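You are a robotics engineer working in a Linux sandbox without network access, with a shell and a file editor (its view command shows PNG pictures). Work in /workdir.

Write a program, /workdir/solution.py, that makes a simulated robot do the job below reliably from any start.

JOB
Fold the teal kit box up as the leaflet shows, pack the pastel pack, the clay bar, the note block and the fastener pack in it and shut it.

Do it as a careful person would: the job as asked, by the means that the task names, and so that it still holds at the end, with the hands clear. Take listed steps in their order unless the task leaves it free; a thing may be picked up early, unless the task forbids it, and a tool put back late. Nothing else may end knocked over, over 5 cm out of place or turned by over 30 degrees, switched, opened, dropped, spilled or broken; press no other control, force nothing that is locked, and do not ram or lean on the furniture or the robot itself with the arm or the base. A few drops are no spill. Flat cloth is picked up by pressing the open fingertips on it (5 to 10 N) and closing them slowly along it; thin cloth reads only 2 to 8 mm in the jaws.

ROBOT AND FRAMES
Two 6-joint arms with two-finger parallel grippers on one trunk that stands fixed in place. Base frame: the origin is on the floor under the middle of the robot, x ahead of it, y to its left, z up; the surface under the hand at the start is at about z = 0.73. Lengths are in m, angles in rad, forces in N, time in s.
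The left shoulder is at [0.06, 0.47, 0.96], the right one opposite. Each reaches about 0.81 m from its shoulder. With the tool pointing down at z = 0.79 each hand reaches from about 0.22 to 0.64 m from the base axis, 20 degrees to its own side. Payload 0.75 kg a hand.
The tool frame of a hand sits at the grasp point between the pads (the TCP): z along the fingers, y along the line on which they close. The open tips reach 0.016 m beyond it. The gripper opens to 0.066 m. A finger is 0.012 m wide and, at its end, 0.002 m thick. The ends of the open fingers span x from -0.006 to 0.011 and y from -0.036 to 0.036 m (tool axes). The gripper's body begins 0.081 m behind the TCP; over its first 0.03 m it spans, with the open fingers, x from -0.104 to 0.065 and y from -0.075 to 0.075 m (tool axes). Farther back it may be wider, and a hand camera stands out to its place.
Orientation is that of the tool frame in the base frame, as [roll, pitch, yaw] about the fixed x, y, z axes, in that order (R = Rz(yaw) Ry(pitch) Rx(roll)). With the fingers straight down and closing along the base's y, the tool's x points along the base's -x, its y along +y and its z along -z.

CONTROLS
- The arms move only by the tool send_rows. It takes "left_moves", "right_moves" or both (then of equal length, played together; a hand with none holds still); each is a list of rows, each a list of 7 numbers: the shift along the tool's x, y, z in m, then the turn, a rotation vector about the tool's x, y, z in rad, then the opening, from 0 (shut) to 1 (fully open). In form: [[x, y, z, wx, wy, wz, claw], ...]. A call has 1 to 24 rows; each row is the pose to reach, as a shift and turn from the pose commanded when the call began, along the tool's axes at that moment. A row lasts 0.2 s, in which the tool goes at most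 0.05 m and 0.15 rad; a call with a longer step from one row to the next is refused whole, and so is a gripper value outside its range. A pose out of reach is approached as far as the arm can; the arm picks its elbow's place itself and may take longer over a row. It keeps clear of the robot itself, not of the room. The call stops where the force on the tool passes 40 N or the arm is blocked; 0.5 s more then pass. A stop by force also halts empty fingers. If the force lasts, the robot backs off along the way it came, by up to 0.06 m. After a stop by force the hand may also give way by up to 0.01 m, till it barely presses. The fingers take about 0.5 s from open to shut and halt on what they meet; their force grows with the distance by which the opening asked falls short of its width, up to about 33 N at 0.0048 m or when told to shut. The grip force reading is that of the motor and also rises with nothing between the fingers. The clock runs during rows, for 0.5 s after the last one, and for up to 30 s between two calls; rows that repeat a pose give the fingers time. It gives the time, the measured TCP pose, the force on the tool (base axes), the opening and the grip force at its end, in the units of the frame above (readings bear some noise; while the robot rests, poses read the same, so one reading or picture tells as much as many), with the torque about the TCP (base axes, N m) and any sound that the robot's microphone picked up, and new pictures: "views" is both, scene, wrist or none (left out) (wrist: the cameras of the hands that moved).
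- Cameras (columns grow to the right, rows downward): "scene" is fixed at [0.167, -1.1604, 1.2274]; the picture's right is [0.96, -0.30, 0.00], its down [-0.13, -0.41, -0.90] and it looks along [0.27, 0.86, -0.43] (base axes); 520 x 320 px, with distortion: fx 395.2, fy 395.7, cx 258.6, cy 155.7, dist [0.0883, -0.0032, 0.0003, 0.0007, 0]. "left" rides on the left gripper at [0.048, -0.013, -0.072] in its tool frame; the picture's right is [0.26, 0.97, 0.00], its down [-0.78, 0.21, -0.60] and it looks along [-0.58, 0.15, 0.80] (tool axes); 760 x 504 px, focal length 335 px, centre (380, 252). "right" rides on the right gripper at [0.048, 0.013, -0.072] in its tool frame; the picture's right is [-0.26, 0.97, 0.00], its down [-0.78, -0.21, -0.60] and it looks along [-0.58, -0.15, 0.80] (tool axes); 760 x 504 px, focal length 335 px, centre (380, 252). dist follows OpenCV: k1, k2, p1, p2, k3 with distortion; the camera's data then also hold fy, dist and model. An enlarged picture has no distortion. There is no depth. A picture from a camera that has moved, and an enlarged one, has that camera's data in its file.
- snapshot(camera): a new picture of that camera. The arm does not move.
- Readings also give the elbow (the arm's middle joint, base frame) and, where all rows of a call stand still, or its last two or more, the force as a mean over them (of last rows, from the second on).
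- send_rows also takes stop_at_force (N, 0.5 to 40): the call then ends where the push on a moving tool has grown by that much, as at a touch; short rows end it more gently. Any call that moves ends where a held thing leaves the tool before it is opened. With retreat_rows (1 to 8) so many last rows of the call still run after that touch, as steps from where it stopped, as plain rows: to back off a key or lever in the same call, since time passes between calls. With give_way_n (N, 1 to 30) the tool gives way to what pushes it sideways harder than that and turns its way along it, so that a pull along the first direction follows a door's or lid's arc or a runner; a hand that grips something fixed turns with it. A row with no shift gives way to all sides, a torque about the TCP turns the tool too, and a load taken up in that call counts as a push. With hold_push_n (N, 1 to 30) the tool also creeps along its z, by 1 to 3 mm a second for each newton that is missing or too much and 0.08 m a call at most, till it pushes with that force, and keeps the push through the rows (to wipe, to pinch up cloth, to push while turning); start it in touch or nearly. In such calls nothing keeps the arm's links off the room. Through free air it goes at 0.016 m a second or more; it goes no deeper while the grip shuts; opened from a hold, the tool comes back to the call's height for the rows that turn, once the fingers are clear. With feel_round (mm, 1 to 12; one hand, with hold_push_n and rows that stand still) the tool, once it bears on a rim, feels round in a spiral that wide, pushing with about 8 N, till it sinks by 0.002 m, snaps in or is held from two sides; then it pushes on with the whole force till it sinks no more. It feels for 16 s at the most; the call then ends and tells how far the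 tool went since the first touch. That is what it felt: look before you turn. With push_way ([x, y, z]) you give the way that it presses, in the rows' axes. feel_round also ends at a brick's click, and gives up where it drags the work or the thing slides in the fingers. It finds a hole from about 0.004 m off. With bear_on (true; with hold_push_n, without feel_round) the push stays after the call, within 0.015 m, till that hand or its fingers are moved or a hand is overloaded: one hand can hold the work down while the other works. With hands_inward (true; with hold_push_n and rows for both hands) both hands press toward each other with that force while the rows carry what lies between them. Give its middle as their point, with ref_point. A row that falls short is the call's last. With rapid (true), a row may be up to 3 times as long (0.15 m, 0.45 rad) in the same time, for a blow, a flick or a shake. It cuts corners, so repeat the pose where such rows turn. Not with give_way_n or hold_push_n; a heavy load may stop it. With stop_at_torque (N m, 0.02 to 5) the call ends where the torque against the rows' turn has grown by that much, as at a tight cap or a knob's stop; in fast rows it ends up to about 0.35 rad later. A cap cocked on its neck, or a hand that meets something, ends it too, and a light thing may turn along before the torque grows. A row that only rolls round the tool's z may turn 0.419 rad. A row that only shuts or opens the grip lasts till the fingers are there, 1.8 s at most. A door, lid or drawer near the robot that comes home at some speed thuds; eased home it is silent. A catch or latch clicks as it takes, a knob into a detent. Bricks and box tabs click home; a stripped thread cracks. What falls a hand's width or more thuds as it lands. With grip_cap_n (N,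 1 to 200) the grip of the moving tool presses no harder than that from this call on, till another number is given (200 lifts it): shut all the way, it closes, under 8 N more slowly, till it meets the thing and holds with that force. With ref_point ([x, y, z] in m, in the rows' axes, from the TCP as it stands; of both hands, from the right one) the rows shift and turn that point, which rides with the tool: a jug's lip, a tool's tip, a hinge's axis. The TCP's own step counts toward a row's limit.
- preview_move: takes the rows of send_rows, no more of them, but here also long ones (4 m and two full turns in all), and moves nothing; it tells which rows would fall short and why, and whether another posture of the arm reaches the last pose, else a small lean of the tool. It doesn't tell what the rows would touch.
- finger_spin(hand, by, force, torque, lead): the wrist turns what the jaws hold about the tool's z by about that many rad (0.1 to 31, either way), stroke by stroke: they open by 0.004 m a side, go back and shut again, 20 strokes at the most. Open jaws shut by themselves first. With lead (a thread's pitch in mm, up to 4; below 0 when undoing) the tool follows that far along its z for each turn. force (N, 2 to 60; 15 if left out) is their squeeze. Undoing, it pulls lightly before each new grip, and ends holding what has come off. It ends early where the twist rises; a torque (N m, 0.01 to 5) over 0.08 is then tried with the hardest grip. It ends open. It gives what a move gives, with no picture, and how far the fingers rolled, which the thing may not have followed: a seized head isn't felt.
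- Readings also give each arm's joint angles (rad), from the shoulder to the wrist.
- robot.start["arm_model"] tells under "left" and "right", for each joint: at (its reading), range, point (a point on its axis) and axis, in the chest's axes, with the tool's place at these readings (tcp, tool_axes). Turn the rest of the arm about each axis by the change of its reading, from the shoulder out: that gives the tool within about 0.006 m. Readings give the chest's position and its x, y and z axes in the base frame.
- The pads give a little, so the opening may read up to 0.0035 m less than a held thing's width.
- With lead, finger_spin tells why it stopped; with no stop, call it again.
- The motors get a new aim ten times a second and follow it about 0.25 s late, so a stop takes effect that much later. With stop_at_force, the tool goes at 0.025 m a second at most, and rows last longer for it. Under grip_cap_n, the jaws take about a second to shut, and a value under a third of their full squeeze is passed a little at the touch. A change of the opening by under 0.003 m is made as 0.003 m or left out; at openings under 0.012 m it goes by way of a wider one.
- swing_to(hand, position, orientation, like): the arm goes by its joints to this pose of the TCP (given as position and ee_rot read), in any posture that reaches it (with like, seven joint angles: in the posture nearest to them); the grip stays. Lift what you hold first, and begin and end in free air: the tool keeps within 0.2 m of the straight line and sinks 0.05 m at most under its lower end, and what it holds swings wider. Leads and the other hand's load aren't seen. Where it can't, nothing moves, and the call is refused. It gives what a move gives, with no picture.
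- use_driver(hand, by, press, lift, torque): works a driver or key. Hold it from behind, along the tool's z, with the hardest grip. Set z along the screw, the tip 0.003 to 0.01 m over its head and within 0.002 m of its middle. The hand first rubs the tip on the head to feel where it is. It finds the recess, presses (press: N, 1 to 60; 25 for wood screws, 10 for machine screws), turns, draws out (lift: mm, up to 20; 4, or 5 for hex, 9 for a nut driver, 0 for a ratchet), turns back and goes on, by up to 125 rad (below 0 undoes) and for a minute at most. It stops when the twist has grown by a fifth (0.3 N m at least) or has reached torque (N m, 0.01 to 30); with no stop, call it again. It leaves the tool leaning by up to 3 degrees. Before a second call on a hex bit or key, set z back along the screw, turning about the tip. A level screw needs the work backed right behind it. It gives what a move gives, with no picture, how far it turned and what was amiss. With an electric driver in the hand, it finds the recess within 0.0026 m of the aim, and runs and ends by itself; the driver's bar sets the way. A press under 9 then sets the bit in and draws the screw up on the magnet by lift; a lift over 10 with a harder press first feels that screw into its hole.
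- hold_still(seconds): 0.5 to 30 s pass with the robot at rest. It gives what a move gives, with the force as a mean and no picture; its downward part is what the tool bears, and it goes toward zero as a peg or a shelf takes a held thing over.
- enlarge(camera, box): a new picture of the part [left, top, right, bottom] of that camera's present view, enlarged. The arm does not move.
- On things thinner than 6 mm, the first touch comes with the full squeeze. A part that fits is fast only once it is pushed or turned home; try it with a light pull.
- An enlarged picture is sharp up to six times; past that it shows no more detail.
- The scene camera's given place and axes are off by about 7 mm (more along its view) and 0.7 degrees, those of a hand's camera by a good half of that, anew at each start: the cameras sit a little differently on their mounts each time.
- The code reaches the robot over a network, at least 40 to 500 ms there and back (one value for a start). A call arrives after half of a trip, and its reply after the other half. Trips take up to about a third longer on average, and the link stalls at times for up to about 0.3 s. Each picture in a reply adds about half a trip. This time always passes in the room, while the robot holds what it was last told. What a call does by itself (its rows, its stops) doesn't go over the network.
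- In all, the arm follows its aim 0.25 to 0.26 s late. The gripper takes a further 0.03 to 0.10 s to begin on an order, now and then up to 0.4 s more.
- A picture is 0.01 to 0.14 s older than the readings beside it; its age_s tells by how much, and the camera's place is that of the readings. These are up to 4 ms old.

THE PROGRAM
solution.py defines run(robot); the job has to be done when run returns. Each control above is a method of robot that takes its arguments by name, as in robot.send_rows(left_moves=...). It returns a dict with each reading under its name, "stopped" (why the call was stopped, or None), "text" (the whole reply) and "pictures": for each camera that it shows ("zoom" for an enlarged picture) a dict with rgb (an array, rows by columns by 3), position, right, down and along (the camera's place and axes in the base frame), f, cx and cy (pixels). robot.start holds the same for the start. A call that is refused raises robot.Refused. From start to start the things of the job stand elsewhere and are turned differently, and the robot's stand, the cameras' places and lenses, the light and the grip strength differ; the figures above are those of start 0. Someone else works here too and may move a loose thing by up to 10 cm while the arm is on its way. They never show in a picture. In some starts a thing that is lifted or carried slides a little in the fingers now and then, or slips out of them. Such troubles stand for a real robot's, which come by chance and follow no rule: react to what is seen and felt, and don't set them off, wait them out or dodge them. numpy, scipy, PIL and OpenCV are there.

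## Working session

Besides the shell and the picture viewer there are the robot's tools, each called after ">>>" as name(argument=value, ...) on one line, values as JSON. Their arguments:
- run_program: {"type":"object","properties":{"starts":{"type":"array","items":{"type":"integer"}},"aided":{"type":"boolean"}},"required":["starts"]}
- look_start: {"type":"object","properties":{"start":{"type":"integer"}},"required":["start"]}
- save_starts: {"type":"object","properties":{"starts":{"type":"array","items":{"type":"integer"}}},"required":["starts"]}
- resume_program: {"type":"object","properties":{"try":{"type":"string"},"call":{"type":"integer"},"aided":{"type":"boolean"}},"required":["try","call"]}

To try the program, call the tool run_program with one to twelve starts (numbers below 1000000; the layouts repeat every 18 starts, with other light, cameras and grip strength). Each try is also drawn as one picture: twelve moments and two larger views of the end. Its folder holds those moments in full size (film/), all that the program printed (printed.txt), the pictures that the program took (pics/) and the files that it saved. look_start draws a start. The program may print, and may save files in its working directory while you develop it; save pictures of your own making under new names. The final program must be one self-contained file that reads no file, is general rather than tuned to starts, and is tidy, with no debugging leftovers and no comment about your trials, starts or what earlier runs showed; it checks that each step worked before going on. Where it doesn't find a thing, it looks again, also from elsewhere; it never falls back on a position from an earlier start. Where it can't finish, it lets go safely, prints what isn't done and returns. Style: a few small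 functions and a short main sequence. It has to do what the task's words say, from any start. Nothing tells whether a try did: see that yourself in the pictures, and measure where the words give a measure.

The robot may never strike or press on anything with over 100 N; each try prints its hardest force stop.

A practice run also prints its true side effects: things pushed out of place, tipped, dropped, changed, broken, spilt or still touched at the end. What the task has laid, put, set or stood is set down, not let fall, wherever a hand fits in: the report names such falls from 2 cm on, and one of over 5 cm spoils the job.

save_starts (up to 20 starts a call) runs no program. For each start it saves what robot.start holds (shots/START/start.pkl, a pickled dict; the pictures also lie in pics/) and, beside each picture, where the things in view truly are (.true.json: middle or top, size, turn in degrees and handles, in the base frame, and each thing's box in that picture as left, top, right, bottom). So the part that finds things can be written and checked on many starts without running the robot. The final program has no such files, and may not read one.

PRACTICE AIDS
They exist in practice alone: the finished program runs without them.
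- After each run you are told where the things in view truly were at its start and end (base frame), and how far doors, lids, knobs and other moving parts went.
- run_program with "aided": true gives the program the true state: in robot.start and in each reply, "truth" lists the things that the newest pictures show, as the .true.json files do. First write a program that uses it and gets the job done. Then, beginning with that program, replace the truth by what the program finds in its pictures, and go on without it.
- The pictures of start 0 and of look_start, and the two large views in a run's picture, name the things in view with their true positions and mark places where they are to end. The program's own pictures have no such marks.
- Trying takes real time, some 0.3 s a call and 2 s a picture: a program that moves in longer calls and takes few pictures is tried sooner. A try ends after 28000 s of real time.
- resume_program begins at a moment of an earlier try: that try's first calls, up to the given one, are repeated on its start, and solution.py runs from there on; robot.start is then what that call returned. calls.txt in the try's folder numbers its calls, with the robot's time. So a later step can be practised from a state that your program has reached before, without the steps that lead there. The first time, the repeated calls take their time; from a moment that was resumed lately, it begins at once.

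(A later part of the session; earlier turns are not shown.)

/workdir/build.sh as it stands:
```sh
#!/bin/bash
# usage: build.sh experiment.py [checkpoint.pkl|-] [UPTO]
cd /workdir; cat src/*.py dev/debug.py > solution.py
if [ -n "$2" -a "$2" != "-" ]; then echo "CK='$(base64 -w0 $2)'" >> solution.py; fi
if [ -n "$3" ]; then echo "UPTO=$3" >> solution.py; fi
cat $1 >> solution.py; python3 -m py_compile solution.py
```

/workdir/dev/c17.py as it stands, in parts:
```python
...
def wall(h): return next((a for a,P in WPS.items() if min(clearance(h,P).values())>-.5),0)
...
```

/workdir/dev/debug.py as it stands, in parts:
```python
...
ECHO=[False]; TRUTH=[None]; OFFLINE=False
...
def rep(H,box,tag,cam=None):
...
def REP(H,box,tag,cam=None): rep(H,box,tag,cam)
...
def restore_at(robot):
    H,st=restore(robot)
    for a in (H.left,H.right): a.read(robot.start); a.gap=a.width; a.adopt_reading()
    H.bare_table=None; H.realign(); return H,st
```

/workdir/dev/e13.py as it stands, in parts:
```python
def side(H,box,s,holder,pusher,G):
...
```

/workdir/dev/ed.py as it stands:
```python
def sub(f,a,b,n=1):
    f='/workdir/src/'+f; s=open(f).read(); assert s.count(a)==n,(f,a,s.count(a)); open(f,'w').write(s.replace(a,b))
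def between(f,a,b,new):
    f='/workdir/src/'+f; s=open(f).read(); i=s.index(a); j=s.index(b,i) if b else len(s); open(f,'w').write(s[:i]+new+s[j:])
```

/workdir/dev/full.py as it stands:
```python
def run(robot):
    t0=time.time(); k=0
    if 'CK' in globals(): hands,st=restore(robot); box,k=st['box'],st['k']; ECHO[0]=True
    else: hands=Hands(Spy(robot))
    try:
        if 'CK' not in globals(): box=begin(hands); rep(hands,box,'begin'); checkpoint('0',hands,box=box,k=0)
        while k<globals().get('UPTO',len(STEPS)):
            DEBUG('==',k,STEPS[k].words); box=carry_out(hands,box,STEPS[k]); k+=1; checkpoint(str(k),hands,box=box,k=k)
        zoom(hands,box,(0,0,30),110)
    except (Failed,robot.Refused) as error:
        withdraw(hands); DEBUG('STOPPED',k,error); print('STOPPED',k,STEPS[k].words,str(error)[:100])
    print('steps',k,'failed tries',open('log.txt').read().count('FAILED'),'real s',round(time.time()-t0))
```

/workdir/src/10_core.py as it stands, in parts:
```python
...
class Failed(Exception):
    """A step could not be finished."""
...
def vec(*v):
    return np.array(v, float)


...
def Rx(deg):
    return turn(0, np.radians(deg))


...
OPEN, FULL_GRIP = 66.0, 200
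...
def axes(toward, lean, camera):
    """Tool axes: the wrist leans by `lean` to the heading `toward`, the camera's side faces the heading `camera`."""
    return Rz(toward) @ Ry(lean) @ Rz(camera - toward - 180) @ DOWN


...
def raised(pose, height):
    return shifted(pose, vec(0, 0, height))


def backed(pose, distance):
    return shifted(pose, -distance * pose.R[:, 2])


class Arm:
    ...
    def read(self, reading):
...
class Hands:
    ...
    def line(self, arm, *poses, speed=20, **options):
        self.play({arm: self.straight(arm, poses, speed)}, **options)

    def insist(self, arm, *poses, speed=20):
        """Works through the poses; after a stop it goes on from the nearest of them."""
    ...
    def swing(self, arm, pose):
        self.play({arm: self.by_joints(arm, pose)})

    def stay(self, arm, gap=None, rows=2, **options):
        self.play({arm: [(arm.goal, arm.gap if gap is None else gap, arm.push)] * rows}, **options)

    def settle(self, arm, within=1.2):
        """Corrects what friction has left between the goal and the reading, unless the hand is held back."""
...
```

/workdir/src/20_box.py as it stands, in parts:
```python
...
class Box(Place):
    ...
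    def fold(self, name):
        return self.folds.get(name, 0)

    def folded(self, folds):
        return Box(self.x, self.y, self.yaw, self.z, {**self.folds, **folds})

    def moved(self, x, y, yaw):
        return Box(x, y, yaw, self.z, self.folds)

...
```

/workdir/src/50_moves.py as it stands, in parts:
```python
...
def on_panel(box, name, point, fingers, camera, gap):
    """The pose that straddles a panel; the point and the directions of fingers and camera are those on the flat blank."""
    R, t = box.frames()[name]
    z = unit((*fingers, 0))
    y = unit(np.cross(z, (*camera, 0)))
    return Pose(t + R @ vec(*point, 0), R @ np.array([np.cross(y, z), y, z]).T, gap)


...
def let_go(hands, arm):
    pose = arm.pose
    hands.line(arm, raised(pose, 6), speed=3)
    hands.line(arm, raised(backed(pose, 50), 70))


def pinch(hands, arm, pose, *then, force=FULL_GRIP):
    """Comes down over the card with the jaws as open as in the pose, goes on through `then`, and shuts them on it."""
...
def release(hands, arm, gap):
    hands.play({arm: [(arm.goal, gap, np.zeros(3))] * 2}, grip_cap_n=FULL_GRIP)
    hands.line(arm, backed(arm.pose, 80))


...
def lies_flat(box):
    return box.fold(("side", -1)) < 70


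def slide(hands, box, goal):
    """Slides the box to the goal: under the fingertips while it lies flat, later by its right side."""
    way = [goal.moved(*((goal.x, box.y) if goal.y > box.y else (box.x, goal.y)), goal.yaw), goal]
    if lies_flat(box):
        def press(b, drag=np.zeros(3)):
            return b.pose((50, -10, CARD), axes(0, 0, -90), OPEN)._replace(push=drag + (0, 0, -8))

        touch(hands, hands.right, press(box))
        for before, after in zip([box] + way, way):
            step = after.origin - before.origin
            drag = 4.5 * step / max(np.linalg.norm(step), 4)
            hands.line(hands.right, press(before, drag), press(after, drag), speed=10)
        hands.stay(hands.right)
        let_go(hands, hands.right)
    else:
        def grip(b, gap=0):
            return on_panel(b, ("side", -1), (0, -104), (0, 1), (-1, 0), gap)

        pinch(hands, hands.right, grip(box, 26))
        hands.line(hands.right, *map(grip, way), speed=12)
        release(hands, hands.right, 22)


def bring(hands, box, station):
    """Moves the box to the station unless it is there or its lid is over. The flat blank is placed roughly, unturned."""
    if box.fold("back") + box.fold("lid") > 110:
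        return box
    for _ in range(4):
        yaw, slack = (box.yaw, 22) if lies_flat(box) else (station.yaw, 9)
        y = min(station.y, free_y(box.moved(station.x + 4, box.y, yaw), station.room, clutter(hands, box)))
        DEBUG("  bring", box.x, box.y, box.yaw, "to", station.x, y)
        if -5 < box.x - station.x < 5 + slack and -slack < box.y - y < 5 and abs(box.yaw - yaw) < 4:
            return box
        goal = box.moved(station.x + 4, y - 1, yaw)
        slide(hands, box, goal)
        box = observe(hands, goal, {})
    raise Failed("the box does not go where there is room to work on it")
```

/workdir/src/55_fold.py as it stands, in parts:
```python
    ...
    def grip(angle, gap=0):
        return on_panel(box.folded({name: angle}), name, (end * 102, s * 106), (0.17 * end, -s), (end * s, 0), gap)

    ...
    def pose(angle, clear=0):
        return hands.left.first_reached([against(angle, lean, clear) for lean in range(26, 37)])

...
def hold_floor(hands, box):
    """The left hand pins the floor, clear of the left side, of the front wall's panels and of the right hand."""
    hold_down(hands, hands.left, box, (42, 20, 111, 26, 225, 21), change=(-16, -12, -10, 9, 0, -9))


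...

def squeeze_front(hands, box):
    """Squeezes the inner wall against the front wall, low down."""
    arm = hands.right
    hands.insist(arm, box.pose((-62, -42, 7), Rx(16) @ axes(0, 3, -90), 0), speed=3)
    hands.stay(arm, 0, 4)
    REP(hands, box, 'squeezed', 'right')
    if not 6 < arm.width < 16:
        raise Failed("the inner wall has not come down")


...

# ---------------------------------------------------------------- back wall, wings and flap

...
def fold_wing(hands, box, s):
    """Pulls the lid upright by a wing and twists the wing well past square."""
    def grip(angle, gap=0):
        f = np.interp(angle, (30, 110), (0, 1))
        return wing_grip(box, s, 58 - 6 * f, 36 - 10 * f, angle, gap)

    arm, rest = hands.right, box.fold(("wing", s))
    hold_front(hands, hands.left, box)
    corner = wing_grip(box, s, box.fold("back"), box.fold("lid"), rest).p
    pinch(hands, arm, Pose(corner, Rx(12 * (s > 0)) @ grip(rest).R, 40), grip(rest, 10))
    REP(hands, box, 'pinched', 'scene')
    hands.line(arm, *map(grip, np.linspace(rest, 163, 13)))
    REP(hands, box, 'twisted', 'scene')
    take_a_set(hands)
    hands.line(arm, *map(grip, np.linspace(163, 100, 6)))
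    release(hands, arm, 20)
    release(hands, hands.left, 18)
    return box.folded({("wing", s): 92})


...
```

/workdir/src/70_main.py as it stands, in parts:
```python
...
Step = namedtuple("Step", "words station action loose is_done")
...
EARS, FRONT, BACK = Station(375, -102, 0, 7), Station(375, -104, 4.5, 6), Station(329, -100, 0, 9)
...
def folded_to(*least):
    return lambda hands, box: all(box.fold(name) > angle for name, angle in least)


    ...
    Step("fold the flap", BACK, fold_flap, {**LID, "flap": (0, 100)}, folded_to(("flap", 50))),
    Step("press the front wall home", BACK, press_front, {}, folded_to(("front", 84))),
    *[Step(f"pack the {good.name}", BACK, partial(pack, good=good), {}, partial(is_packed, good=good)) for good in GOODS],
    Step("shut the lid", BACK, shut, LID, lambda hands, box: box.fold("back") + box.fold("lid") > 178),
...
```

```bash
cd /workdir && tail -n 62 runs/073_start3/calls.txt | cut -c1-200; for s in 1 2 4 8 6 3; do grep -E "squeezed|press (18|26)" runs/067_start$s/log.txt | head -4 | cut -c1-220; done
```

```text
474 779.1 s send_rows
475 779.2 s snapshot
476 780.5 s send_rows
477 780.5 s snapshot
478 782.2 s send_rows
479 783.6 s send_rows
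480 783.7 s snapshot
481 784.9 s send_rows
482 786.7 s send_rows
483 791.7 s send_rows
484 792.9 s send_rows
485 793.9 s send_rows
486 794.9 s send_rows
487 795.9 s send_rows
488 796.9 s send_rows
489 798.7 s send_rows
490 800.5 s send_rows
491 802.2 s send_rows
492 803.0 s send_rows
493 804.0 s send_rows
494 804.1 s snapshot
495 805.0 s send_rows
496 805.9 s send_rows
497 806.0 s snapshot
498 807.7 s send_rows
499 809.2 s send_rows
500 810.5 s send_rows
501 811.3 s send_rows
502 812.5 s send_rows
503 813.5 s send_rows
504 814.5 s send_rows
505 815.5 s send_rows
506 816.5 s send_rows
507 818.3 s send_rows
508 820.1 s send_rows
509 821.9 s send_rows
510 822.7 s send_rows
511 823.7 s send_rows
512 823.8 s snapshot
513 824.6 s send_rows
514 825.6 s send_rows
515 825.7 s snapshot
516 827.3 s send_rows
517 828.3 s send_rows
518 829.9 s send_rows
519 830.7 s send_rows
520 831.9 s send_rows
521 832.9 s send_rows
522 834.7 s send_rows
523 836.4 s send_rows
524 838.2 s send_rows
525 839.0 s send_rows
526 840.0 s send_rows
527 840.1 s snapshot
528 841.0 s send_rows
529 842.0 s send_rows
530 842.0 s snapshot
531 843.7 s send_rows
532 845.1 s send_rows
533 846.7 s send_rows
534 847.9 s send_rows
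535 849.4 s send_rows
[416] squeezed: inner=109 LFE=90 top=72 box(3 7 1 y-1 t1) |l 29 8 7 e 3 0 3 F -0 2 2 w2.2 g0 |r -58 -41 12 e 4 1 5 F 4 1 -4 w8.5 g19
[426] press 18 clicks 0:  box(-0 9 2 y1 t2) |l -60 28 51 e 0 3 -0 F 1 -2 5 w2.5 g0 |r -61 -40 14 e 1 2 7 F 1 1 -3 w8.9 g8
[429] press 26 clicks 0: inner=106 top=75 box(-0 9 2 y1 t2) |l -59 28 50 e 1 3 -1 F 3 -4 14 w2.5 g0 |r -61 -40 13 e 1 2 6 F 2 -0 -6 w8.9 g8
[492] press 18 clicks 0: RS=92 top=77 box(4 4 0 y0 t0) |l -60 29 49 e 0 4 -2 F -0 1 5 w2.5 g0 |r -56 -39 8 e 4 3 0 F -2 -2 2 w8.9 g7
[378] squeezed: inner=109 top=71 box(-4 -5 0 y-0 t0) |l 40 19 4 e -2 -1 -0 F -4 6 28 w0.4 g0 |r -64 -47 5 e -2 -5 -2 F 4 0 -6 w8.5 g29
[388] press 18 clicks 2: inner=100 top=80 box(-3 -3 1 y1 t1) |l -61 24 50 e -1 -1 -1 F -2 6 22 w1.5 g0 |r -62 -45 7 e -0 -3 0 F 2 -0 -6 w9.1 g6
[391] press 26 clicks 2:  box(-3 -3 1 y1 t0) |l -61 24 49 e -1 -1 -2 F -1 1 29 w1.5 g0 |r -63 -45 7 e -1 -3 -0 F 3 1 -9 w9.1 g6
[652] press 18 clicks 2: inner=93 top=86 box(-3 -4 0 y-1 t0) |l -61 27 49 e -1 2 -2 F -0 4 25 w0.6 g0
[379] squeezed: inner=111 RFE=90 top=69 box(4 -9 -3 y-1 t0) |l 41 20 2 e -1 -0 -2 F -1 2 26 w0.7 g0 |r -62 -47 4 e -0 -5 -3 F 5 1 -5 w8.5 g33
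[391] press 18 clicks 2: inner=101 top=80 box(4 -7 -2 y-0 t1) |l -60 26 49 e -0 1 -2 F 1 -3 22 w1.8 g0 |r -63 -45 6 e -1 -3 -1 F 1 -0 -7 w9.2 g8
[394] press 26 clicks 2:  box(3 -7 -2 y-1 t0) |l -61 26 47 e -1 1 -4 F 1 -4 29 w2.1 g0 |r -63 -45 7 e -1 -3 -0 F 0 1 -9 w9.2 g7
[641] press 18 clicks 2:  box(4 -9 -2 y-1 t0) |l -59 25 48 e 1 0 -3 F -1 2 19 w2.3 g0
[346] squeezed: inner=109 top=71 box(-1 -2 -0 y-0 t0) |l 40 19 3 e -2 -1 -1 F -2 3 28 w0.3 g0 |r -63 -47 6 e -1 -5 -1 F -0 -3 -2 w8.9 g21
[356] press 18 clicks 2: inner=99 top=82 box(-1 0 -0 y1 t0) |l -60 25 49 e 0 0 -2 F -1 4 23 w2.4 g0 |r -62 -45 6 e -0 -3 -1 F 3 0 -4 w8.9 g6
[359] press 26 clicks 2: inner=95 top=85 box(-1 0 -0 y1 t0) |l -59 25 48 e 1 -0 -3 F 2 -1 30 w2.4 g0 |r -62 -45 6 e -0 -3 -1 F 3 0 -5 w8.9 g7
[606] press 18 clicks 2: inner=88 top=91 box(-1 -3 -0 y0 t0) |l -59 25 48 e 1 -0 -3 F -1 4 21 w2.4 g0
[364] squeezed: inner=109 top=71 box(4 -4 -2 y-0 t0) |l 40 19 3 e -2 -1 -1 F 0 1 28 w0.7 g0 |r -62 -47 5 e -0 -5 -2 F 2 -1 -4 w9.0 g16
[377] press 18 clicks 2: inner=98 top=82 box(3 -0 -2 y1 t0) |l -62 25 49 e -2 0 -2 F -0 -2 23 w2.2 g0 |r -63 -44 7 e -1 -2 -0 F 1 -1 -5 w9.0 g6
[380] press 26 clicks 2: inner=94 top=87 box(3 -0 -2 y1 t0) |l -61 26 48 e -1 1 -3 F -1 2 32 w2.2 g0 |r -63 -43 7 e -1 -1 -0 F 1 -0 -6 w9.0 g7
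[650] press 18 clicks 2:  box(3 -3 -2 y1 t0) |l -60 25 49 e -0 0 -2 F -3 5 22 w2.5 g2
[397] squeezed: inner=117 LFE=90 LS=88 RFE=90 RS=88 top=62 box(-3 -3 -0 y-1 t0) |l 42 21 5 e 0 1 1 F -3 4 29 w0.0 g0 |r -63 -47 5 e -1 -5 -2 F 2 -2 -3 w8.8 g24
[407] press 18 clicks 0:  box(-2 -0 1 y0 t1) |l -60 24 51 e -0 -1 0 F -3 6 23 w1.0 g1 |r -62 -45 6 e -0 -3 -1 F 1 -0 -7 w8.8 g23
[410] press 26 clicks 0:  box(-2 -0 1 y0 t0) |l -60 24 51 e -0 -1 0 F -2 8 33 w1.0 g1 |r -62 -45 6 e -0 -3 -1 F 1 1 -9 w8.8 g23
[471] squeezed: front=14 inner=116 RFE=90 top=64 box(-4 -2 -0 y-1 t0) |l 41 20 4 e -1 0 0 F -3 6 28 w0.7 g0 |r -64 -36 8 e -2 6 1 F 3 6 -3 w1.8 g33
```

```bash
cd /workdir && cat > dev/e53.py <<'E'
def run(robot):
    hands,st=restore_at(robot); box=st['box']; ECHO[0]=True
    if MOVED: box=box.moved(*MOVED)
    L,R=hands.left,hands.right
    R.gap=0; hands.stay(R,0); rep(hands,box,'start','right')
    let_go(hands,L)
    def at(z,gap,push=0): return box.pose((-62,-42,z),Rx(16)@axes(0,3,-90),gap,(0,0,-push))
    top = box.pose((-60, 25, 51), axes(90, 35, 90), 1.5)
    hands.swing(L, raised(backed(top, 30), 30)); hands.line(L, raised(top, 6)); hands.settle(L)
    hands.line(L, top._replace(push=vec(0, 0, -14)), speed=3); rep(hands,box,'left on','right')
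    hands.stay(R,15,3); rep(hands,box,'opened','right')
    hands.line(R,at(20,15),speed=4); rep(hands,box,'up','right')
    hands.stay(R,0,7,grip_cap_n=12); rep(hands,box,f'capped {hands.clicks}','right')
    hands.line(L, top._replace(push=vec(0, 0, -26)), speed=3); rep(hands,box,f'left 26 {hands.clicks}','right')
    for z,f in ((17,8),(14,14),(10,18),(7,20)):
        hands.insist(R,at(z,0,f),speed=2); rep(hands,box,f'down {z} {hands.clicks}','right')
E
(echo "MOVED=(379.4,-104.4,4.2)"; cat dev/e53.py) > dev/e53a.py; ./build.sh dev/e53a.py runs/067_start3/ck_6.pkl; sed -n 478,483p runs/073_start3/calls.txt; grep -n "checkpoint 6" -A22 runs/067_start3/log.txt | cut -c1-200
```

```text
478 782.2 s send_rows
479 783.6 s send_rows
480 783.7 s snapshot
481 784.9 s send_rows
482 786.7 s send_rows
483 791.7 s send_rows
60:checkpoint 6 at call 365
61-== 6 lock the front wall
62-  bring 379.8 -103.5 3.9 to 375 -104
63-[381] (89, 10, 10): front=91 inner=9 LS=86 top=11 box(-3 -2 -0 y-1 t0) |l 42 22 4 e -0 2 0 F -3 7 29 w0.0 g0 |r -81 -42 75 e -0 -2 -2 F -8 -6 2 w49.3 g0
64-[383] (89, 30, 13): inner=13 LFE=91 RFE=91 top=31 box(-3 -3 -0 y0 t0) |l 42 22 4 e 0 2 0 F -4 6 28 w0.0 g0 |r -70 -42 66 e 1 -2 -2 F -6 -4 4 w60.2 g0
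65-[385] (88, 50, 13): LFE=93 RFE=93 top=53 box(-3 -3 -0 y0 t0) |l 42 21 4 e 0 1 0 F -3 7 29 w0.0 g0 |r -62 -41 54 e 1 -2 -4 F -3 -3 5 w60.2 g1
66-[387] (87, 67, 13): inner=15 LFE=95 top=66 box(-3 -3 -0 y0 t0) |l 42 21 4 e 0 1 0 F -3 7 30 w0.0 g0 |r -59 -42 45 e -1 -2 -2 F -2 -4 7 w60.5 g1
67-[389] (87, 84, 13): inner=38 RFE=94 top=68 box(-3 -3 -0 y0 t0) |l 42 21 4 e 0 1 0 F -3 6 30 w0.0 g0 |r -59 -41 31 e -2 -2 -5 F -4 -3 8 w60.2 g0
68-[391] (88, 96, 17): inner=62 top=65 box(-2 -3 -0 y0 t0) |l 42 21 4 e 0 1 0 F -2 5 29 w0.0 g0 |r -60 -42 20 e -3 -2 -4 F 1 1 6 w60.5 g1
69-[397] squeezed: inner=117 LFE=90 LS=88 RFE=90 RS=88 top=62 box(-3 -3 -0 y-1 t0) |l 42 21 5 e 0 1 1 F -3 4 29 w0.0 g0 |r -63 -47 5 e -1 -5 -2 F 2 -2 -3 w8.8 g24
70-[407] press 18 clicks 0:  box(-2 -0 1 y0 t1) |l -60 24 51 e -0 -1 0 F -3 6 23 w1.0 g1 |r -62 -45 6 e -0 -3 -1 F 1 -0 -7 w8.8 g23
71-[410] press 26 clicks 0:  box(-2 -0 1 y0 t0) |l -60 24 51 e -0 -1 0 F -2 8 33 w1.0 g1 |r -62 -45 6 e -0 -3 -1 F 1 1 -9 w8.8 g23
72-  fit14: 378.4 -124.3 1.9 front=50 top=26 inner=39 LS=88 n=434/466
73-[421] lock the front wall: front=52 inner=70 LFE=88 RFE=88 top=34 box(-5 -2 1 y-1 t0)
74-  bring 378.4 -124.3 1.9 to 375 -104
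75-  fit15: 379.5 -106.3 3.9  n=420/472
76-  bring 379.5 -106.3 3.9 to 375 -104
77-[455] (89, 10, 10): inner=72 box(-5 -2 -0 y-1 t0) |l 40 20 4 e -2 0 0 F -6 9 28 w0.7 g0 |r -55 -41 58 e 3 -1 -1 F -4 -4 3 w49.7 g0
78-[457] (89, 30, 13): front=40 inner=81 top=39 box(-5 -2 -0 y-1 t0) |l 40 20 4 e -2 0 0 F -4 9 28 w0.7 g0 |r -60 -41 52 e 2 -1 -4 F 1 1 5 w59.5 g0
79-[459] (88, 50, 13): front=27 inner=57 LFE=82 RFE=85 top=70 box(-5 -2 -0 y-1 t0) |l 41 20 4 e -1 0 0 F -4 6 27 w0.3 g0 |r -63 -41 45 e -5 -1 1 F -16 -12 32 w60.9 g4
80-[461] (87, 67, 13): front=4 inner=102 LFE=89 RFE=89 top=67 box(-4 -2 -0 y-1 t0) |l 41 20 4 e -1 0 0 F -4 7 29 w0.3 g0 |r -64 -40 25 e -6 -1 -8 F -3 1 6 w59.8 g1
81-[463] (87, 84, 13): front=-0 inner=118 box(-4 -2 -0 y-1 t0) |l 41 20 4 e -1 0 0 F -4 7 27 w0.3 g0 |r -64 -41 17 e -4 -1 -4 F -4 -2 16 w59.5 g0
82-[465] (88, 96, 17):  box(-4 -2 -0 y-1 t0) |l 41 20 4 e -1 0 0 F -3 6 26 w0.3 g0 |r -64 -41 17 e -1 -1 4 F -9 -10 31 w59.2 g0
```

>>> resume_program(try="073_start3", call=480, aided=true)

```text
start 3: the program ran to its end; ended at 811 s after 29 calls; force stops 0; side effects: kit box front is still touched; kit box roll is still touched; kit box inner is still touched; picture: runs/074_start3/film.png
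truly, at the start (base frame, m): teal kit box middle [0.324, -0.123, 0.731], turned -85.0 degrees; pastel pack middle [0.394, 0.191, 0.747], turned -97.0 degrees; teal kit box inside top [0.326, -0.123, 0.733], turned -85.0 degrees; clay bar middle [0.305, 0.203, 0.748], turned -97.0 degrees; note block middle [0.381, 0.089, 0.747], turned -97.0 degrees; fastener pack middle [0.292, 0.101, 0.748], turned -97.0 degrees; school goods board middle [0.344, 0.152, 0.734], turned -97.0 degrees; teal kit box left back ear middle [0.402, -0.013, 0.731], turned to 0.0 degrees (shut 90.0, open 0.0); teal kit box back wall middle [0.412, -0.115, 0.731], turned to -0.0 degrees (shut 90.0, open 0.0); teal kit box left side middle [0.314, -0.021, 0.731], turned to 0.0 degrees (shut 90.0, open 0.0); teal kit box front wall middle [0.236, -0.132, 0.731], turned to -0.0 degrees (shut 90.0, open 0.0); teal kit box right side middle [0.334, -0.226, 0.731], turned to 0.0 degrees (shut 90.0, open 0.0); teal kit box left lid wing middle [0.489, -0.014, 0.731], turned to 0.0 degrees (shut 90.0, open 0.0); teal kit box left front ear middle [0.224, -0.03, 0.731], turned to -0.0 degrees (shut 90.0, open 0.0); teal kit box right back ear middle [0.421, -0.217, 0.731], turned to 0.0 degrees (shut 90.0, open 0.0); teal kit box right front ear middle [0.244, -0.235, 0.731], turned to -0.0 degrees (shut 90.0, open 0.0)
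truly, at the end (base frame, m): teal kit box middle [0.38, -0.111, 0.732], turned -86.0 degrees; pastel pack middle [0.394, 0.191, 0.747], turned -97.0 degrees; teal kit box inside top [0.382, -0.111, 0.733], turned -86.0 degrees; clay bar middle [0.305, 0.203, 0.748], turned -97.0 degrees; note block middle [0.381, 0.089, 0.747], turned -97.0 degrees; fastener pack middle [0.292, 0.101, 0.748], turned -97.0 degrees; teal kit box right front ear middle [0.321, -0.17, 0.753], turned to 90.0 degrees (shut 90.0, open 0.0); teal kit box inner wall middle [0.321, -0.115, 0.753], turned to 91.1 degrees (shut 90.0, open 0.0); teal kit box front wall middle [0.314, -0.116, 0.753], turned to 90.5 degrees (shut 90.0, open 0.0); teal kit box wall top middle [0.318, -0.115, 0.774], turned to 89.6 degrees (shut 90.0, open 0.0); teal kit box right side middle [0.387, -0.192, 0.753], turned to 89.1 degrees (shut 90.0, open 0.0); teal kit box left side middle [0.374, -0.029, 0.753], turned to 89.1 degrees (shut 90.0, open 0.0); teal kit box right back ear middle [0.474, -0.191, 0.754], turned to -12.8 degrees (shut 90.0, open 0.0); teal kit box back wall middle [0.468, -0.104, 0.732], turned to -0.3 degrees (shut 90.0, open 0.0); teal kit box left back ear middle [0.46, -0.017, 0.754], turned to -13.8 degrees (shut 90.0, open 0.0); teal kit box lid middle [0.551, -0.098, 0.732], turned to -0.0 degrees (shut 90.0, open 0.0)
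truly, parts that move: teal kit box left back ear turns from 90 (shut) to 0 (open) degrees: 0 at the start, -13.8 to 0 on the way, -13.8 at the end; teal kit box back wall turns from 90 (shut) to 0 (open) degrees: -0 at the start, -0.3 to 0.6 on the way, -0.3 at the end; teal kit box left side turns from 90 (shut) to 0 (open) degrees: 0 at the start, 0 to 89.1 on the way, 89.1 at the end; teal kit box front wall turns from 90 (shut) to 0 (open) degrees: -0 at the start, -0 to 90.6 on the way, 90.5 at the end; teal kit box right side turns from 90 (shut) to 0 (open) degrees: 0 at the start, 0 to 89.1 on the way, 89.1 at the end; teal kit box left lid wing turns from 90 (shut) to 0 (open) degrees: 0 at the start, 0 to 0 on the way, 0 at the end; teal kit box left front ear turns from 90 (shut) to 0 (open) degrees: -0 at the start, -0 to 92 on the way, 90 at the end; teal kit box right back ear turns from 90 (shut) to 0 (open) degrees: 0 at the start, -12.8 to 0 on the way, -12.8 at the end
[369] start: front=91 inner=119 LBE=-14 LFE=90 LS=88 RBE=-13 RFE=90 RS=88 top=60 box(2 -4 -0 y2 t0) |l 44 20 6 e 1 -0 2 F 1 -1 -0 w1.4 g0 |r -58 -45 14 e 0 1 0 F 1 0 -2 w8.4 g22
[378] left on:  box(3 -5 1 y2 t0) |l -59 26 51 e 1 1 0 F -4 11 26 w1.8 g0 |r -57 -46 14 e 1 0 0 F 1 -0 -6 w8.4 g22
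[380] opened: inner=106 top=70 box(3 -5 -0 y2 t0) |l -58 26 50 e 2 1 -1 F -4 11 24 w1.8 g0 |r -57 -46 14 e 0 0 0 F -2 -1 0 w15.4 g0
[382] up:  box(3 -5 -0 y2 t0) |l -58 25 50 e 2 0 -1 F -4 11 25 w1.8 g0 |r -58 -46 20 e 4 -4 0 F 7 3 -6 w15.7 g2
[384] capped 0: inner=108 top=72 box(2 -7 -0 y1 t0) |l -59 25 50 e 1 0 -1 F -4 10 24 w1.8 g0 |r -59 -46 21 e 3 -4 1 F 6 2 -0 w8.8 g16
[386] left 26 0: inner=103 top=78 box(2 -7 -0 y-0 t0) |l -59 25 50 e 1 0 -1 F 4 -7 33 w1.8 g0 |r -59 -46 21 e 3 -4 1 F 6 3 -2 w8.8 g17
   ! 387 heard: click, click
[388] down 17 2: inner=99 top=81 box(2 -7 -0 y-0 t0) |l -58 26 49 e 2 1 -2 F 5 -9 29 w1.8 g0 |r -59 -46 20 e 3 -4 3 F 1 -4 16 w8.8 g17
[390] down 14 2: inner=96 top=85 box(2 -7 -0 y-0 t0) |l -58 26 49 e 2 1 -2 F 4 -10 28 w1.8 g0 |r -59 -45 17 e 3 -3 3 F 2 -4 22 w9.1 g17
[392] down 10 2: inner=93 top=88 box(2 -7 1 y-0 t0) |l -58 26 48 e 2 1 -3 F 4 -9 28 w1.8 g0 |r -59 -45 11 e 3 -3 1 F -1 -3 23 w9.1 g17
[394] down 7 2: inner=91 top=90 box(1 -7 1 y-0 t0) |l -58 26 48 e 2 1 -3 F 4 -8 29 w1.8 g0 |r -60 -45 7 e 2 -3 -0 F 1 -1 23 w8.8 g17
```

```bash
cd /workdir && python3 - <<'E'
exec(open('dev/ed.py').read())
between('55_fold.py','def squeeze_front','# ---------------------------------------------------------------- back wall','''def round_front(box, height, gap, force=0):
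    """The jaws on both faces of the doubled front wall."""
    return box.pose((-62, -42, height), Rx(16) @ axes(0, 3, -90), gap, (0, 0, -force))


def drive_home(hands, box):
    """The left hand bears on the wall's top while the right one strokes the inner wall down, till the tabs click."""
    left, right, top = hands.left, hands.right, box.pose((-60, 25, 51), axes(90, 35, 90), 1.5)
    hands.swing(left, raised(backed(top, 30), 30))
    hands.line(left, raised(top, 6))
    hands.settle(left)
    for _ in range(3):
        hands.line(left, top._replace(push=vec(0, 0, -14)), speed=3)
        hands.stay(right, 15, 3, grip_cap_n=FULL_GRIP)
        hands.line(right, round_front(box, 20, 15), speed=4)
        hands.stay(right, 0, 7, grip_cap_n=12)
        hands.insist(left, top._replace(push=vec(0, 0, -26)), speed=3)
        REP(hands, box, f'pressed {hands.clicks}', 'right')
        hands.insist(right, round_front(box, 17, 0, 8), round_front(box, 13, 0, 16), round_front(box, 7, 0, 20), speed=2)
        REP(hands, box, f'stroked {hands.clicks}', 'right')
        hands.line(right, round_front(box, 7, 0), speed=2)
        if hands.clicks:
            break
    release(hands, right, 30 if hands.clicks else OPEN)
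    hands.line(left, raised(top, 4), raised(backed(top, 30), 30))


def lock_front(hands, box):
    """Brings the inner wall down, squeezes it against the front wall and presses its tabs into the floor's slots."""
    if box.fold("front") > 75 and box.fold("inner") > 70:
        pinch(hands, hands.right, round_front(box, 8, 40))
    else:
        hold_floor(hands, box)
        (roll_over if box.fold("top") + box.fold("inner") < 45 else roll_again)(hands, box)
        hands.insist(hands.right, round_front(box, 7, 0), speed=3)
        hands.stay(hands.right, 0, 4)
        REP(hands, box, 'squeezed', 'right')
        if not 6 < hands.right.width < 16:
            raise Failed("the inner wall has not come down")
        let_go(hands, hands.left)
    drive_home(hands, box)
    return box.folded(dict(zip(("front", "top", "inner"), (89, 88, 92) if hands.clicks else (52, 40, 68))))


''')
sub('70_main.py','''    Step("press the front wall home", BACK, press_front, {}, folded_to(("front", 84))),\n''','')
E
./build.sh dev/full.py runs/067_start3/ck_6.pkl 8
```

```text
(no output)
```

>>> resume_program(try="067_start3", call=365, aided=true)

```text
start 3: the program ran to its end; ended at 876 s after 164 calls; force stops 5, the hardest at 40 N; side effects: none; picture: runs/075_start3/film.png
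truly, at the start (base frame, m): teal kit box middle [0.324, -0.123, 0.731], turned -85.0 degrees; pastel pack middle [0.394, 0.191, 0.747], turned -97.0 degrees; teal kit box inside top [0.326, -0.123, 0.733], turned -85.0 degrees; clay bar middle [0.305, 0.203, 0.748], turned -97.0 degrees; note block middle [0.381, 0.089, 0.747], turned -97.0 degrees; fastener pack middle [0.292, 0.101, 0.748], turned -97.0 degrees; school goods board middle [0.344, 0.152, 0.734], turned -97.0 degrees; teal kit box left back ear middle [0.402, -0.013, 0.731], turned to 0.0 degrees (shut 90.0, open 0.0); teal kit box back wall middle [0.412, -0.115, 0.731], turned to -0.0 degrees (shut 90.0, open 0.0); teal kit box left side middle [0.314, -0.021, 0.731], turned to 0.0 degrees (shut 90.0, open 0.0); teal kit box front wall middle [0.236, -0.132, 0.731], turned to -0.0 degrees (shut 90.0, open 0.0); teal kit box right side middle [0.334, -0.226, 0.731], turned to 0.0 degrees (shut 90.0, open 0.0); teal kit box left lid wing middle [0.489, -0.014, 0.731], turned to 0.0 degrees (shut 90.0, open 0.0); teal kit box left front ear middle [0.224, -0.03, 0.731], turned to -0.0 degrees (shut 90.0, open 0.0); teal kit box right back ear middle [0.421, -0.217, 0.731], turned to 0.0 degrees (shut 90.0, open 0.0); teal kit box right front ear middle [0.244, -0.235, 0.731], turned to -0.0 degrees (shut 90.0, open 0.0)
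truly, at the end (base frame, m): teal kit box middle [0.33, -0.1, 0.732], turned -90.0 degrees; pastel pack middle [0.394, 0.191, 0.747], turned -97.0 degrees; teal kit box inside top [0.332, -0.1, 0.733], turned -90.0 degrees; clay bar middle [0.305, 0.203, 0.748], turned -97.0 degrees; note block middle [0.381, 0.089, 0.747], turned -97.0 degrees; fastener pack middle [0.292, 0.101, 0.748], turned -97.0 degrees; teal kit box wall top middle [0.267, -0.1, 0.775], turned to 89.6 degrees (shut 90.0, open 0.0); teal kit box front wall middle [0.263, -0.1, 0.753], turned to 89.3 degrees (shut 90.0, open 0.0); teal kit box inner wall middle [0.27, -0.1, 0.753], turned to 89.4 degrees (shut 90.0, open 0.0); teal kit box left side middle [0.331, -0.019, 0.753], turned to 90.4 degrees (shut 90.0, open 0.0); teal kit box right side middle [0.33, -0.182, 0.753], turned to 89.9 degrees (shut 90.0, open 0.0); teal kit box left back ear middle [0.392, -0.044, 0.753], turned to 93.9 degrees (shut 90.0, open 0.0); teal kit box back wall middle [0.418, -0.101, 0.732], turned to -0.0 degrees (shut 90.0, open 0.0); teal kit box right back ear middle [0.417, -0.188, 0.753], turned to -12.7 degrees (shut 90.0, open 0.0); school goods board middle [0.344, 0.152, 0.734], turned -97.0 degrees; teal kit box lid middle [0.501, -0.101, 0.732], turned to 0.0 degrees (shut 90.0, open 0.0)
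truly, parts that move: teal kit box left back ear turns from 90 (shut) to 0 (open) degrees: 0 at the start, -13.8 to 160 on the way, 93.9 at the end; teal kit box back wall turns from 90 (shut) to 0 (open) degrees: -0 at the start, -0.4 to 1.1 on the way, -0 at the end; teal kit box left side turns from 90 (shut) to 0 (open) degrees: 0 at the start, 0 to 90.5 on the way, 90.4 at the end; teal kit box front wall turns from 90 (shut) to 0 (open) degrees: -0 at the start, -0 to 90.8 on the way, 89.3 at the end; teal kit box right side turns from 90 (shut) to 0 (open) degrees: 0 at the start, 0 to 90 on the way, 89.9 at the end; teal kit box left lid wing turns from 90 (shut) to 0 (open) degrees: 0 at the start, 0 to 0.1 on the way, 0.1 at the end; teal kit box left front ear turns from 90 (shut) to 0 (open) degrees: -0 at the start, -0 to 95.6 on the way, 90 at the end; teal kit box right back ear turns from 90 (shut) to 0 (open) degrees: 0 at the start, -12.8 to 0 on the way, -12.7 at the end
0 LS=88 RFE=90 RS=88 top=66 box(-3 -2 -0 y0 t0) |l 42 21 4 e 0 1 0 F -3 5 29 w0.0 g0 |r -63 -48 5 e -1 -6 -2 F 3 -0 -2 w8.8 g33
[405] pressed 0: inner=108 top=72 box(-3 1 -0 y-1 t0) |l -60 25 50 e -0 0 -1 F 2 -1 29 w1.0 g1 |r -64 -44 18 e -2 -2 -2 F 3 1 -0 w8.8 g12
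   ! 406 heard: click, click
[407] stroked 2: inner=98 top=82 box(-3 1 1 y-1 t0) |l -60 25 49 e 0 0 -2 F 2 -2 26 w1.0 g1 |r -64 -44 4 e -2 -2 -3 F -3 -4 25 w9.1 g14
   ! 410 stopped in row 4 (right hand): the force on the tool passed its limit at 40 N (the readings are from after the stop) (hand on the 
  FAILED lock the front wall stopped in row 4 (right hand): the force on the tool passed its limit at 40 N (the readings are from after the stop) (hand on the other arm); the comm
   ! 412 stopped in row 13 (right hand): the force on the tool passed its limit at 40 N (the readings are from after the stop) (hand on the
   ! 413 stopped (left hand): the force on the tool passed its limit at 40 N (the readings are from after the stop); the commanded pose is 
  fit1: 373.2 -105.3 4.4 front=78 top=93 inner=99 RS=90 n=317/350
[425] lock the front wall: inner=85 LS=90 RS=90 top=94 box(-5 -2 1 y-0 t0)
  bring 373.2 -105.3 4.4 to 375 -104
[446] pressed 2: inner=88 box(-0 -1 -0 y-0 t0) |l -60 26 48 e -0 1 -3 F 0 1 34 w2.1 g0 |r -61 -41 22 e 1 1 2 F 3 3 -2 w8.8 g18
[448] stroked 2:  box(-0 -1 1 y-0 t0) |l -60 26 48 e -0 1 -3 F -1 1 32 w2.1 g0 |r -60 -40 9 e 2 2 2 F -2 -4 26 w9.1 g18
   ! 451 stopped in row 4 (right hand): the force on the tool passed its limit at 40 N (the readings are from after the stop); the commande
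  FAILED lock the front wall stopped in row 4 (right hand): the force on the tool passed its limit at 40 N (the readings are from after the stop); the commanded pose is now the me
   ! 455 stopped in row 6 (right hand): the force on the tool passed its limit at 40 N (the readings are from after the stop) (hand on the 
  fit2: 370.2 -122.0 -2.9 front=89 top=95 inner=95 n=390/433
[469] lock the front wall: top=92 box(-3 -2 1 y-0 t0)
checkpoint 7 at call 469
== 7 turn in the left back ear
  bring 370.2 -122.0 -2.9 to 329 -100
  fit3: 332.8 -101.0 -0.3  n=369/404
  bring 332.8 -101.0 -0.3 to 329 -100
[509] pushed: LBE=159 box(-3 0 -0 y0 t0) |l 42 40 21 e -1 -1 1 F -5 7 5 w1.4 g1 |r -64 -37 30 e -1 3 -1 F -1 -4 10 w8.8 g16
  fit4: 332.6 -99.7 0.1 LBE=97 n=350/401
[524] turn in the left back ear: inner=89 LBE=94 top=90 box(-3 -0 1 y-0 t0)
checkpoint 8 at call 524
steps 8 failed tries 2 real s 137
```

```bash
cd /workdir && python3 - <<'E'
exec(open('dev/ed.py').read())
sub('55_fold.py','''    release(hands, right, 30 if hands.clicks else OPEN)
    hands.line(left, raised(top, 4), raised(backed(top, 30), 30))
''','''    hands.stay(right, 30 if hands.clicks else OPEN, 3, grip_cap_n=FULL_GRIP)
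    hands.line(left, raised(top, 4), raised(backed(top, 30), 30))
    hands.line(right, backed(right.pose, 80))
''')
# 1. slide by the front wall once the lid stands
sub('50_moves.py','''    """Slides the box to the goal: under the fingertips while it lies flat, later by its right side."""''','''    """Slides the box to the goal: under the fingertips while it lies flat, then by its right side, at last by its front."""''')
sub('50_moves.py','''        def grip(b, gap=0):
            return on_panel(b, ("side", -1), (0, -104), (0, 1), (-1, 0), gap)
''','''        def grip(b, gap=0):
            if box.fold("back") > 8:
                return b.pose((-63, -10, 26), axes(0, 0, -90), gap)
            return on_panel(b, ("side", -1), (0, -104), (0, 1), (-1, 0), gap)
''')
sub('50_moves.py','''    for _ in range(4):
        yaw, slack = (box.yaw, 22) if lies_flat(box) else (station.yaw, 9)''','''    for more in (0, 0, 4, 8, 12):
        yaw, slack = (box.yaw, 22) if lies_flat(box) else (station.yaw, 9)''')
sub('50_moves.py','''        if -5 < box.x - station.x < 5 + slack and -slack < box.y - y < 5 and abs(box.yaw - yaw) < 4:''','''        if -5 < box.x - station.x < 5 + slack and -slack - 2 * more < box.y - y < 5 + more and abs(box.yaw - yaw) < 5 + more / 2:''')
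sub('55_fold.py','np.linspace(rest, 163, 13)','np.linspace(rest, 167, 13)')
sub('55_fold.py','np.linspace(163, 100, 6)','np.linspace(167, 100, 6)')
E
grep -n "checkpoint 1[0-9]" runs/067_start6/log.txt; grep -n "checkpoint 11" -A14 runs/067_start6/log.txt | cut -c1-220; ./build.sh dev/full.py runs/067_start6/ck_11.pkl
```

```text
94:checkpoint 10 at call 492
101:checkpoint 11 at call 522
108:checkpoint 12 at call 554
115:checkpoint 13 at call 592
124:checkpoint 14 at call 641
131:checkpoint 15 at call 662
144:checkpoint 16 at call 700
159:checkpoint 17 at call 738
174:checkpoint 18 at call 775
192:checkpoint 19 at call 807
101:checkpoint 11 at call 522
102-== 11 fold the right wing
103-  bring 335.4 -99.6 -2.4 to 329 -100
104-[536] pinched: inner=97 lid=31 box(3 -3 -1 y0 t0) |l -63 39 30 e -0 -1 -1 F -1 1 11 w8.6 g14 |r 83 -103 129 e 0 0 -2 F 7 5 -0 w2.2 g22
105-[539] twisted: back=55 lid=15 flap=-23 RLW=152 box(2 -4 0 y-1 t1) |l -64 40 30 e -1 -0 -1 F -1 3 13 w9.0 g14 |r 111 -59 128 e 6 -7 -0 F -8 -15 0 w4.3 g22
106-  fit20: 333.9 -98.3 -3.0 back=48 lid=16 RLW=96 n=344/408
107-[554] fold the right wing: back=47 lid=18 flap=-1 RLW=91 box(3 -3 -2 y1 t0)
108-checkpoint 12 at call 554
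109-== 12 fold the left wing
110-  bring 333.9 -98.3 -3.0 to 329 -100
111-[574] pinched: back=62 lid=31 box(3 -4 -1 y-0 t0) |l -63 40 29 e 0 -0 -2 F -2 3 12 w8.6 g15 |r 82 102 131 e -0 -1 -0 F -8 -13 0 w2.2 g22
112-[577] twisted: back=59 LLW=153 lid=13 flap=-29 box(3 -4 -1 y1 t0) |l -63 39 29 e -0 -1 -2 F -0 0 9 w8.6 g16 |r 105 56 131 e -0 4 3 F -5 0 2 w4.0 g21
113-  fit21: 332.2 -97.0 -4.3 back=48 lid=19 LLW=92 n=330/402
114-[592] fold the left wing: back=47 LLW=92 lid=21 flap=0 box(3 -3 -2 y0 t0)
115-checkpoint 13 at call 592
```

```bash
cd /workdir && grep -E "half:" runs/067_start*/log.txt runs/065_start*/log.txt | cut -c1-240; grep -n "== 15" -A75 runs/067_start8/log.txt | cut -c1-200
```

```text
runs/067_start1/log.txt:[1278] half: lid=52 box(-3 3 -1 y1 t0) |l -64 39 31 e -1 -1 0 F -0 2 9 w8.9 g13 |r -47 -15 118 e -2 1 0 F 5 5 0 w66.0 g0
runs/067_start2/log.txt:[862] half: lid=53 box(-3 -5 0 y-0 t0) |l -62 38 30 e 1 -2 -1 F -1 2 11 w8.8 g19 |r -46 -17 118 e -0 -1 -0 F 5 4 -1 w65.9 g0
runs/067_start4/log.txt:[829] half: lid=50 box(2 -9 -3 y0 t0) |l -62 38 31 e 1 -2 -0 F -2 1 8 w8.7 g18 |r -45 -15 118 e -0 0 -0 F 6 5 -0 w66.0 g0
runs/067_start6/log.txt:[830] half: lid=48 box(4 -5 -2 y0 t0) |l -63 39 30 e 0 -1 -1 F -2 3 12 w9.0 g14 |r -35 -15 126 e 10 1 8 F 8 3 7 w65.9 g0
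runs/067_start6/log.txt:[908] half: lid=44 box(4 -3 -1 y2 t0) |l -63 38 31 e 0 -2 -0 F -1 3 10 w9.0 g14 |r -38 -15 124 e 7 0 6 F 8 5 4 w65.9 g0
runs/067_start6/log.txt:[964] half: back=91 lid=44 box(4 -3 -1 y1 t0) |l -62 38 30 e 1 -2 -1 F -1 2 11 w9.0 g14 |r -38 -15 124 e 7 0 6 F 8 5 4 w65.9 g1
runs/067_start6/log.txt:[1022] half: lid=44 box(4 -3 -1 y1 t0) |l -62 39 30 e 1 -1 -1 F -1 4 11 w8.6 g14 |r -39 -15 124 e 7 0 6 F 8 4 3 w65.9 g1
runs/067_start6/log.txt:[1097] half: lid=64 box(4 -3 -2 y0 t0) |l -62 38 31 e 1 -2 -0 F -2 2 10 w9.0 g13 |r -47 -16 117 e -2 -0 -1 F 6 6 -1 w65.9 g0
runs/067_start8/log.txt:[956] half: lid=50 box(1 -3 -0 y0 t0) |l -62 37 31 e 1 -3 0 F -3 3 11 w8.9 g13 |r -46 -16 118 e -1 -0 0 F 5 6 0 w65.6 g0
runs/065_start0/log.txt:[875] half: lid=54 box(4 3 -0 y1 t0) |l -62 38 31 e 1 -2 0 F 1 0 9 w8.7 g21 |r -47 -15 119 e -1 0 0 F 4 7 -1 w65.7 g0
runs/065_start5/log.txt:[831] half: LBE=90 lid=50 box(5 -4 -2 y-0 t0) |l -62 38 30 e 1 -2 -1 F 0 1 10 w8.9 g13 |r -46 -16 120 e -1 -1 2 F 5 5 -2 w65.9 g0
128:== 15 pack the note block
129-  bring 335.5 -103.5 -3.2 to 329 -100
130-  spot1 left note block 432.2 106.2 5.9 740.4 [1.7 2.4]
131-  spot2 left note block 432.2 106.2 5.9 740.4 [1.1 1.1]
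132-[629] gripped:  box(-0 -2 -0 y0 t0) |l 84 222 18 e 1 -2 2 F -3 2 3 w37.5 g6
133-[631] carried:  box(-0 -2 -0 y0 t0) |l 23 -33 63 e -1 1 1 F -9 13 2 w37.5 g6
134-  spot3 left note block 357.9 -145.4 85.0 787.2 [ 3.1 -0. ]
135-  FAILED pack the note block the left hand cannot reach [ 357. -142.  740.]
136-  fit23: 335.4 -103.6 -3.3  n=353/442
137-[655] pack the note block:  box(-0 -1 -0 y0 t0)
138-  spot4 right note block 175.4 -238.1 89.1 731.4 [-13.    8.2]
139-  spot5 right note block 178.9 -306.6 89.9 731.4 [-18.2  -0.1]
140-  spot6 right note block 178.9 -306.6 89.9 731.4 [-18.2  -0.1]
141-  spot7 left note block 432.1 107.8 5.5 740.4 [1.8 2.2]
142-  lies note block [ 60.4 260.5   6. ] [ 62.2 190.9   9. ] [106.7 242.2   9. ]
143-  bring 335.4 -103.6 -3.3 to 329 -100
144-  spot8 left note block 432.1 107.7 5.5 740.4 [2.  2.4]
145-  spot9 left note block 431.8 107.6 5.7 740.4 [1.1 1.1]
146-[678] gripped:  box(-0 -1 -0 y0 t0) |l 84 224 17 e 2 -2 1 F -2 2 3 w37.5 g6
147-[682] carried:  box(-0 -1 -0 y0 t0) |l 24 -34 62 e -0 0 -0 F -0 1 -4 w37.5 g6
148-  spot10 left note block 358.0 -146.5 84.2 786.0 [3.5 0.3]
149-  FAILED pack the note block the left hand cannot reach [ 357. -141.  740.]
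150-  fit24: 335.4 -103.3 -3.3  n=353/439
151-[705] pack the note block:  box(-0 -2 -0 y0 t0)
152-  spot11 right note block 175.9 -238.0 87.1 731.4 [-13.1   8.5]
153-  spot12 right note block 177.5 -291.9 0.1 731.4 [-16.   28.1]
154-  spot13 right note block 177.5 -291.9 0.1 731.4 [-16.   28.1]
155-  spot14 left note block 433.0 108.8 5.5 740.4 [1.9 2.4]
156-  lies note block [ 61.3 261.3   6. ] [ 63.  191.6   9. ] [107.6 242.9   9. ]
157-  bring 335.4 -103.3 -3.3 to 329 -100
158-  spot15 left note block 433.0 108.6 5.2 740.4 [1.8 2.2]
159-  spot16 left note block 432.6 107.7 5.9 740.4 [1.2 1.3]
160-[728] gripped:  box(-0 -2 -0 y0 t0) |l 85 223 17 e 2 -3 1 F -2 1 3 w37.5 g6
161-[733] carried:  box(-0 -2 -0 y0 t0) |l 23 -34 60 e -1 0 -2 F 7 -10 -4 w37.5 g6
162-  spot17 left note block 357.6 -145.4 84.6 784.1 [3.5 0.2]
163-  FAILED pack the note block the left hand cannot reach [ 357. -142.  740.]
164-  fit25: 335.7 -103.4 -3.3  n=350/436
165-[755] pack the note block:  box(-1 -2 -0 y0 t0)
166-  spot18 right note block 175.8 -237.1 87.7 731.4 [-13.1  10.3]
167-  spot19 right note block 177.8 -305.2 89.8 731.4 [-16.7   1.2]
168-  spot20 right note block 177.8 -305.2 89.8 731.4 [-16.7   1.2]
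169-  spot21 left note block 435.5 110.6 6.2 740.4 [2.  2.2]
170-  lies note block [ 63.4 263.4   6. ] [ 64.9 193.6   9. ] [110.  245.2   9. ]
171-  bring 335.7 -103.4 -3.3 to 329 -100
172-  spot22 left note block 435.5 110.5 6.1 740.4 [2.  2.1]
173-  spot23 left note block 435.1 110.4 6.2 740.4 [1.  1.1]
174-[781] gripped:  box(-1 -2 -0 y0 t0) |l 87 229 15 e 2 -0 -1 F -3 1 3 w37.5 g6
175-[784] carried:  box(-1 -2 -0 y0 t0) |l 24 -35 62 e -0 -1 0 F -8 12 2 w37.5 g6
176-  spot24 left note block 357.4 -150.2 85.2 786.6 [4.3 1.9]
177-  fit26: 335.2 -103.5 -3.2  n=355/437
178-[800] pack the note block:  box(-0 -1 -0 y0 t0)
179-  spot25 right note block 357.5 -150.7 85.4 734.4 [0.6 1.3]
180-  lies note block [ 0.9 -1.8  0. ] [  5.3 -69.3   3. ] [ 44.5 -22.4   3. ]
181-checkpoint 16 at call 803
182-== 16 pack the pastel pack
183-  bring 335.2 -103.5 -3.2 to 329 -100
184-  spot26 left pastel pack 421.5 208.7 5.8 740.4 [2.  2.1]
185-  spot27 left pastel pack 418.4 213.5 6.8 731.4 [-37.1 -15.6]
186-  spot28 left pastel pack 421.2 208.4 6.0 740.4 [1.3 1.6]
187-[816] gripped:  box(-0 -1 -0 y0 t0) |l 72 294 14 e 0 -1 -2 F -1 2 3 w45.6 g6
188-[819] carried:  box(-0 -1 -0 y0 t0) |l 29 6 62 e 0 -0 -0 F -7 11 1 w45.6 g6
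189-  spot29 left pastel pack 363.9 -72.9 85.3 786.0 [-36.6 -18. ]
190-  spot30 left pastel pack 365.9 -76.5 85.8 786.0 [1.9 1.6]
191-  fit27: 335.4 -103.4 -3.3  n=347/436
192-[835] pack the pastel pack:  box(-0 -2 -0 y0 t0)
193-  spot31 right pastel pack 367.3 -79.5 86.7 734.4 [0.7 1.1]
194-  lies pastel pack [ 1.5 -2.3  0. ] [  7.5 -13.3   3. ] [53.5 64.7  3. ]
195-checkpoint 17 at call 838
196-== 17 pack the fastener pack
197-  bring 335.4 -103.4 -3.3 to 329 -100
198-  spot32 left fastener pack 341.7 111.7 5.5 740.4 [-11.5 -18.2]
199-  spot33 left fastener pack 344.6 88.7 5.8 740.4 [  0.4 -16.3]
200-  spot34 left fastener pack 341.9 111.8 6.2 740.4 [-11.8 -18.1]
201-  spot35 left fastener pack 344.6 88.9 6.3 740.4 [  0.2 -15.4]
202-  spot36 left fastener pack 336.3 96.4 5.5 740.4 [-12.4  -0.4]
203-  spot37 left fastener pack 343.0 97.4 5.9 740.4 [1.1 0.7]
```

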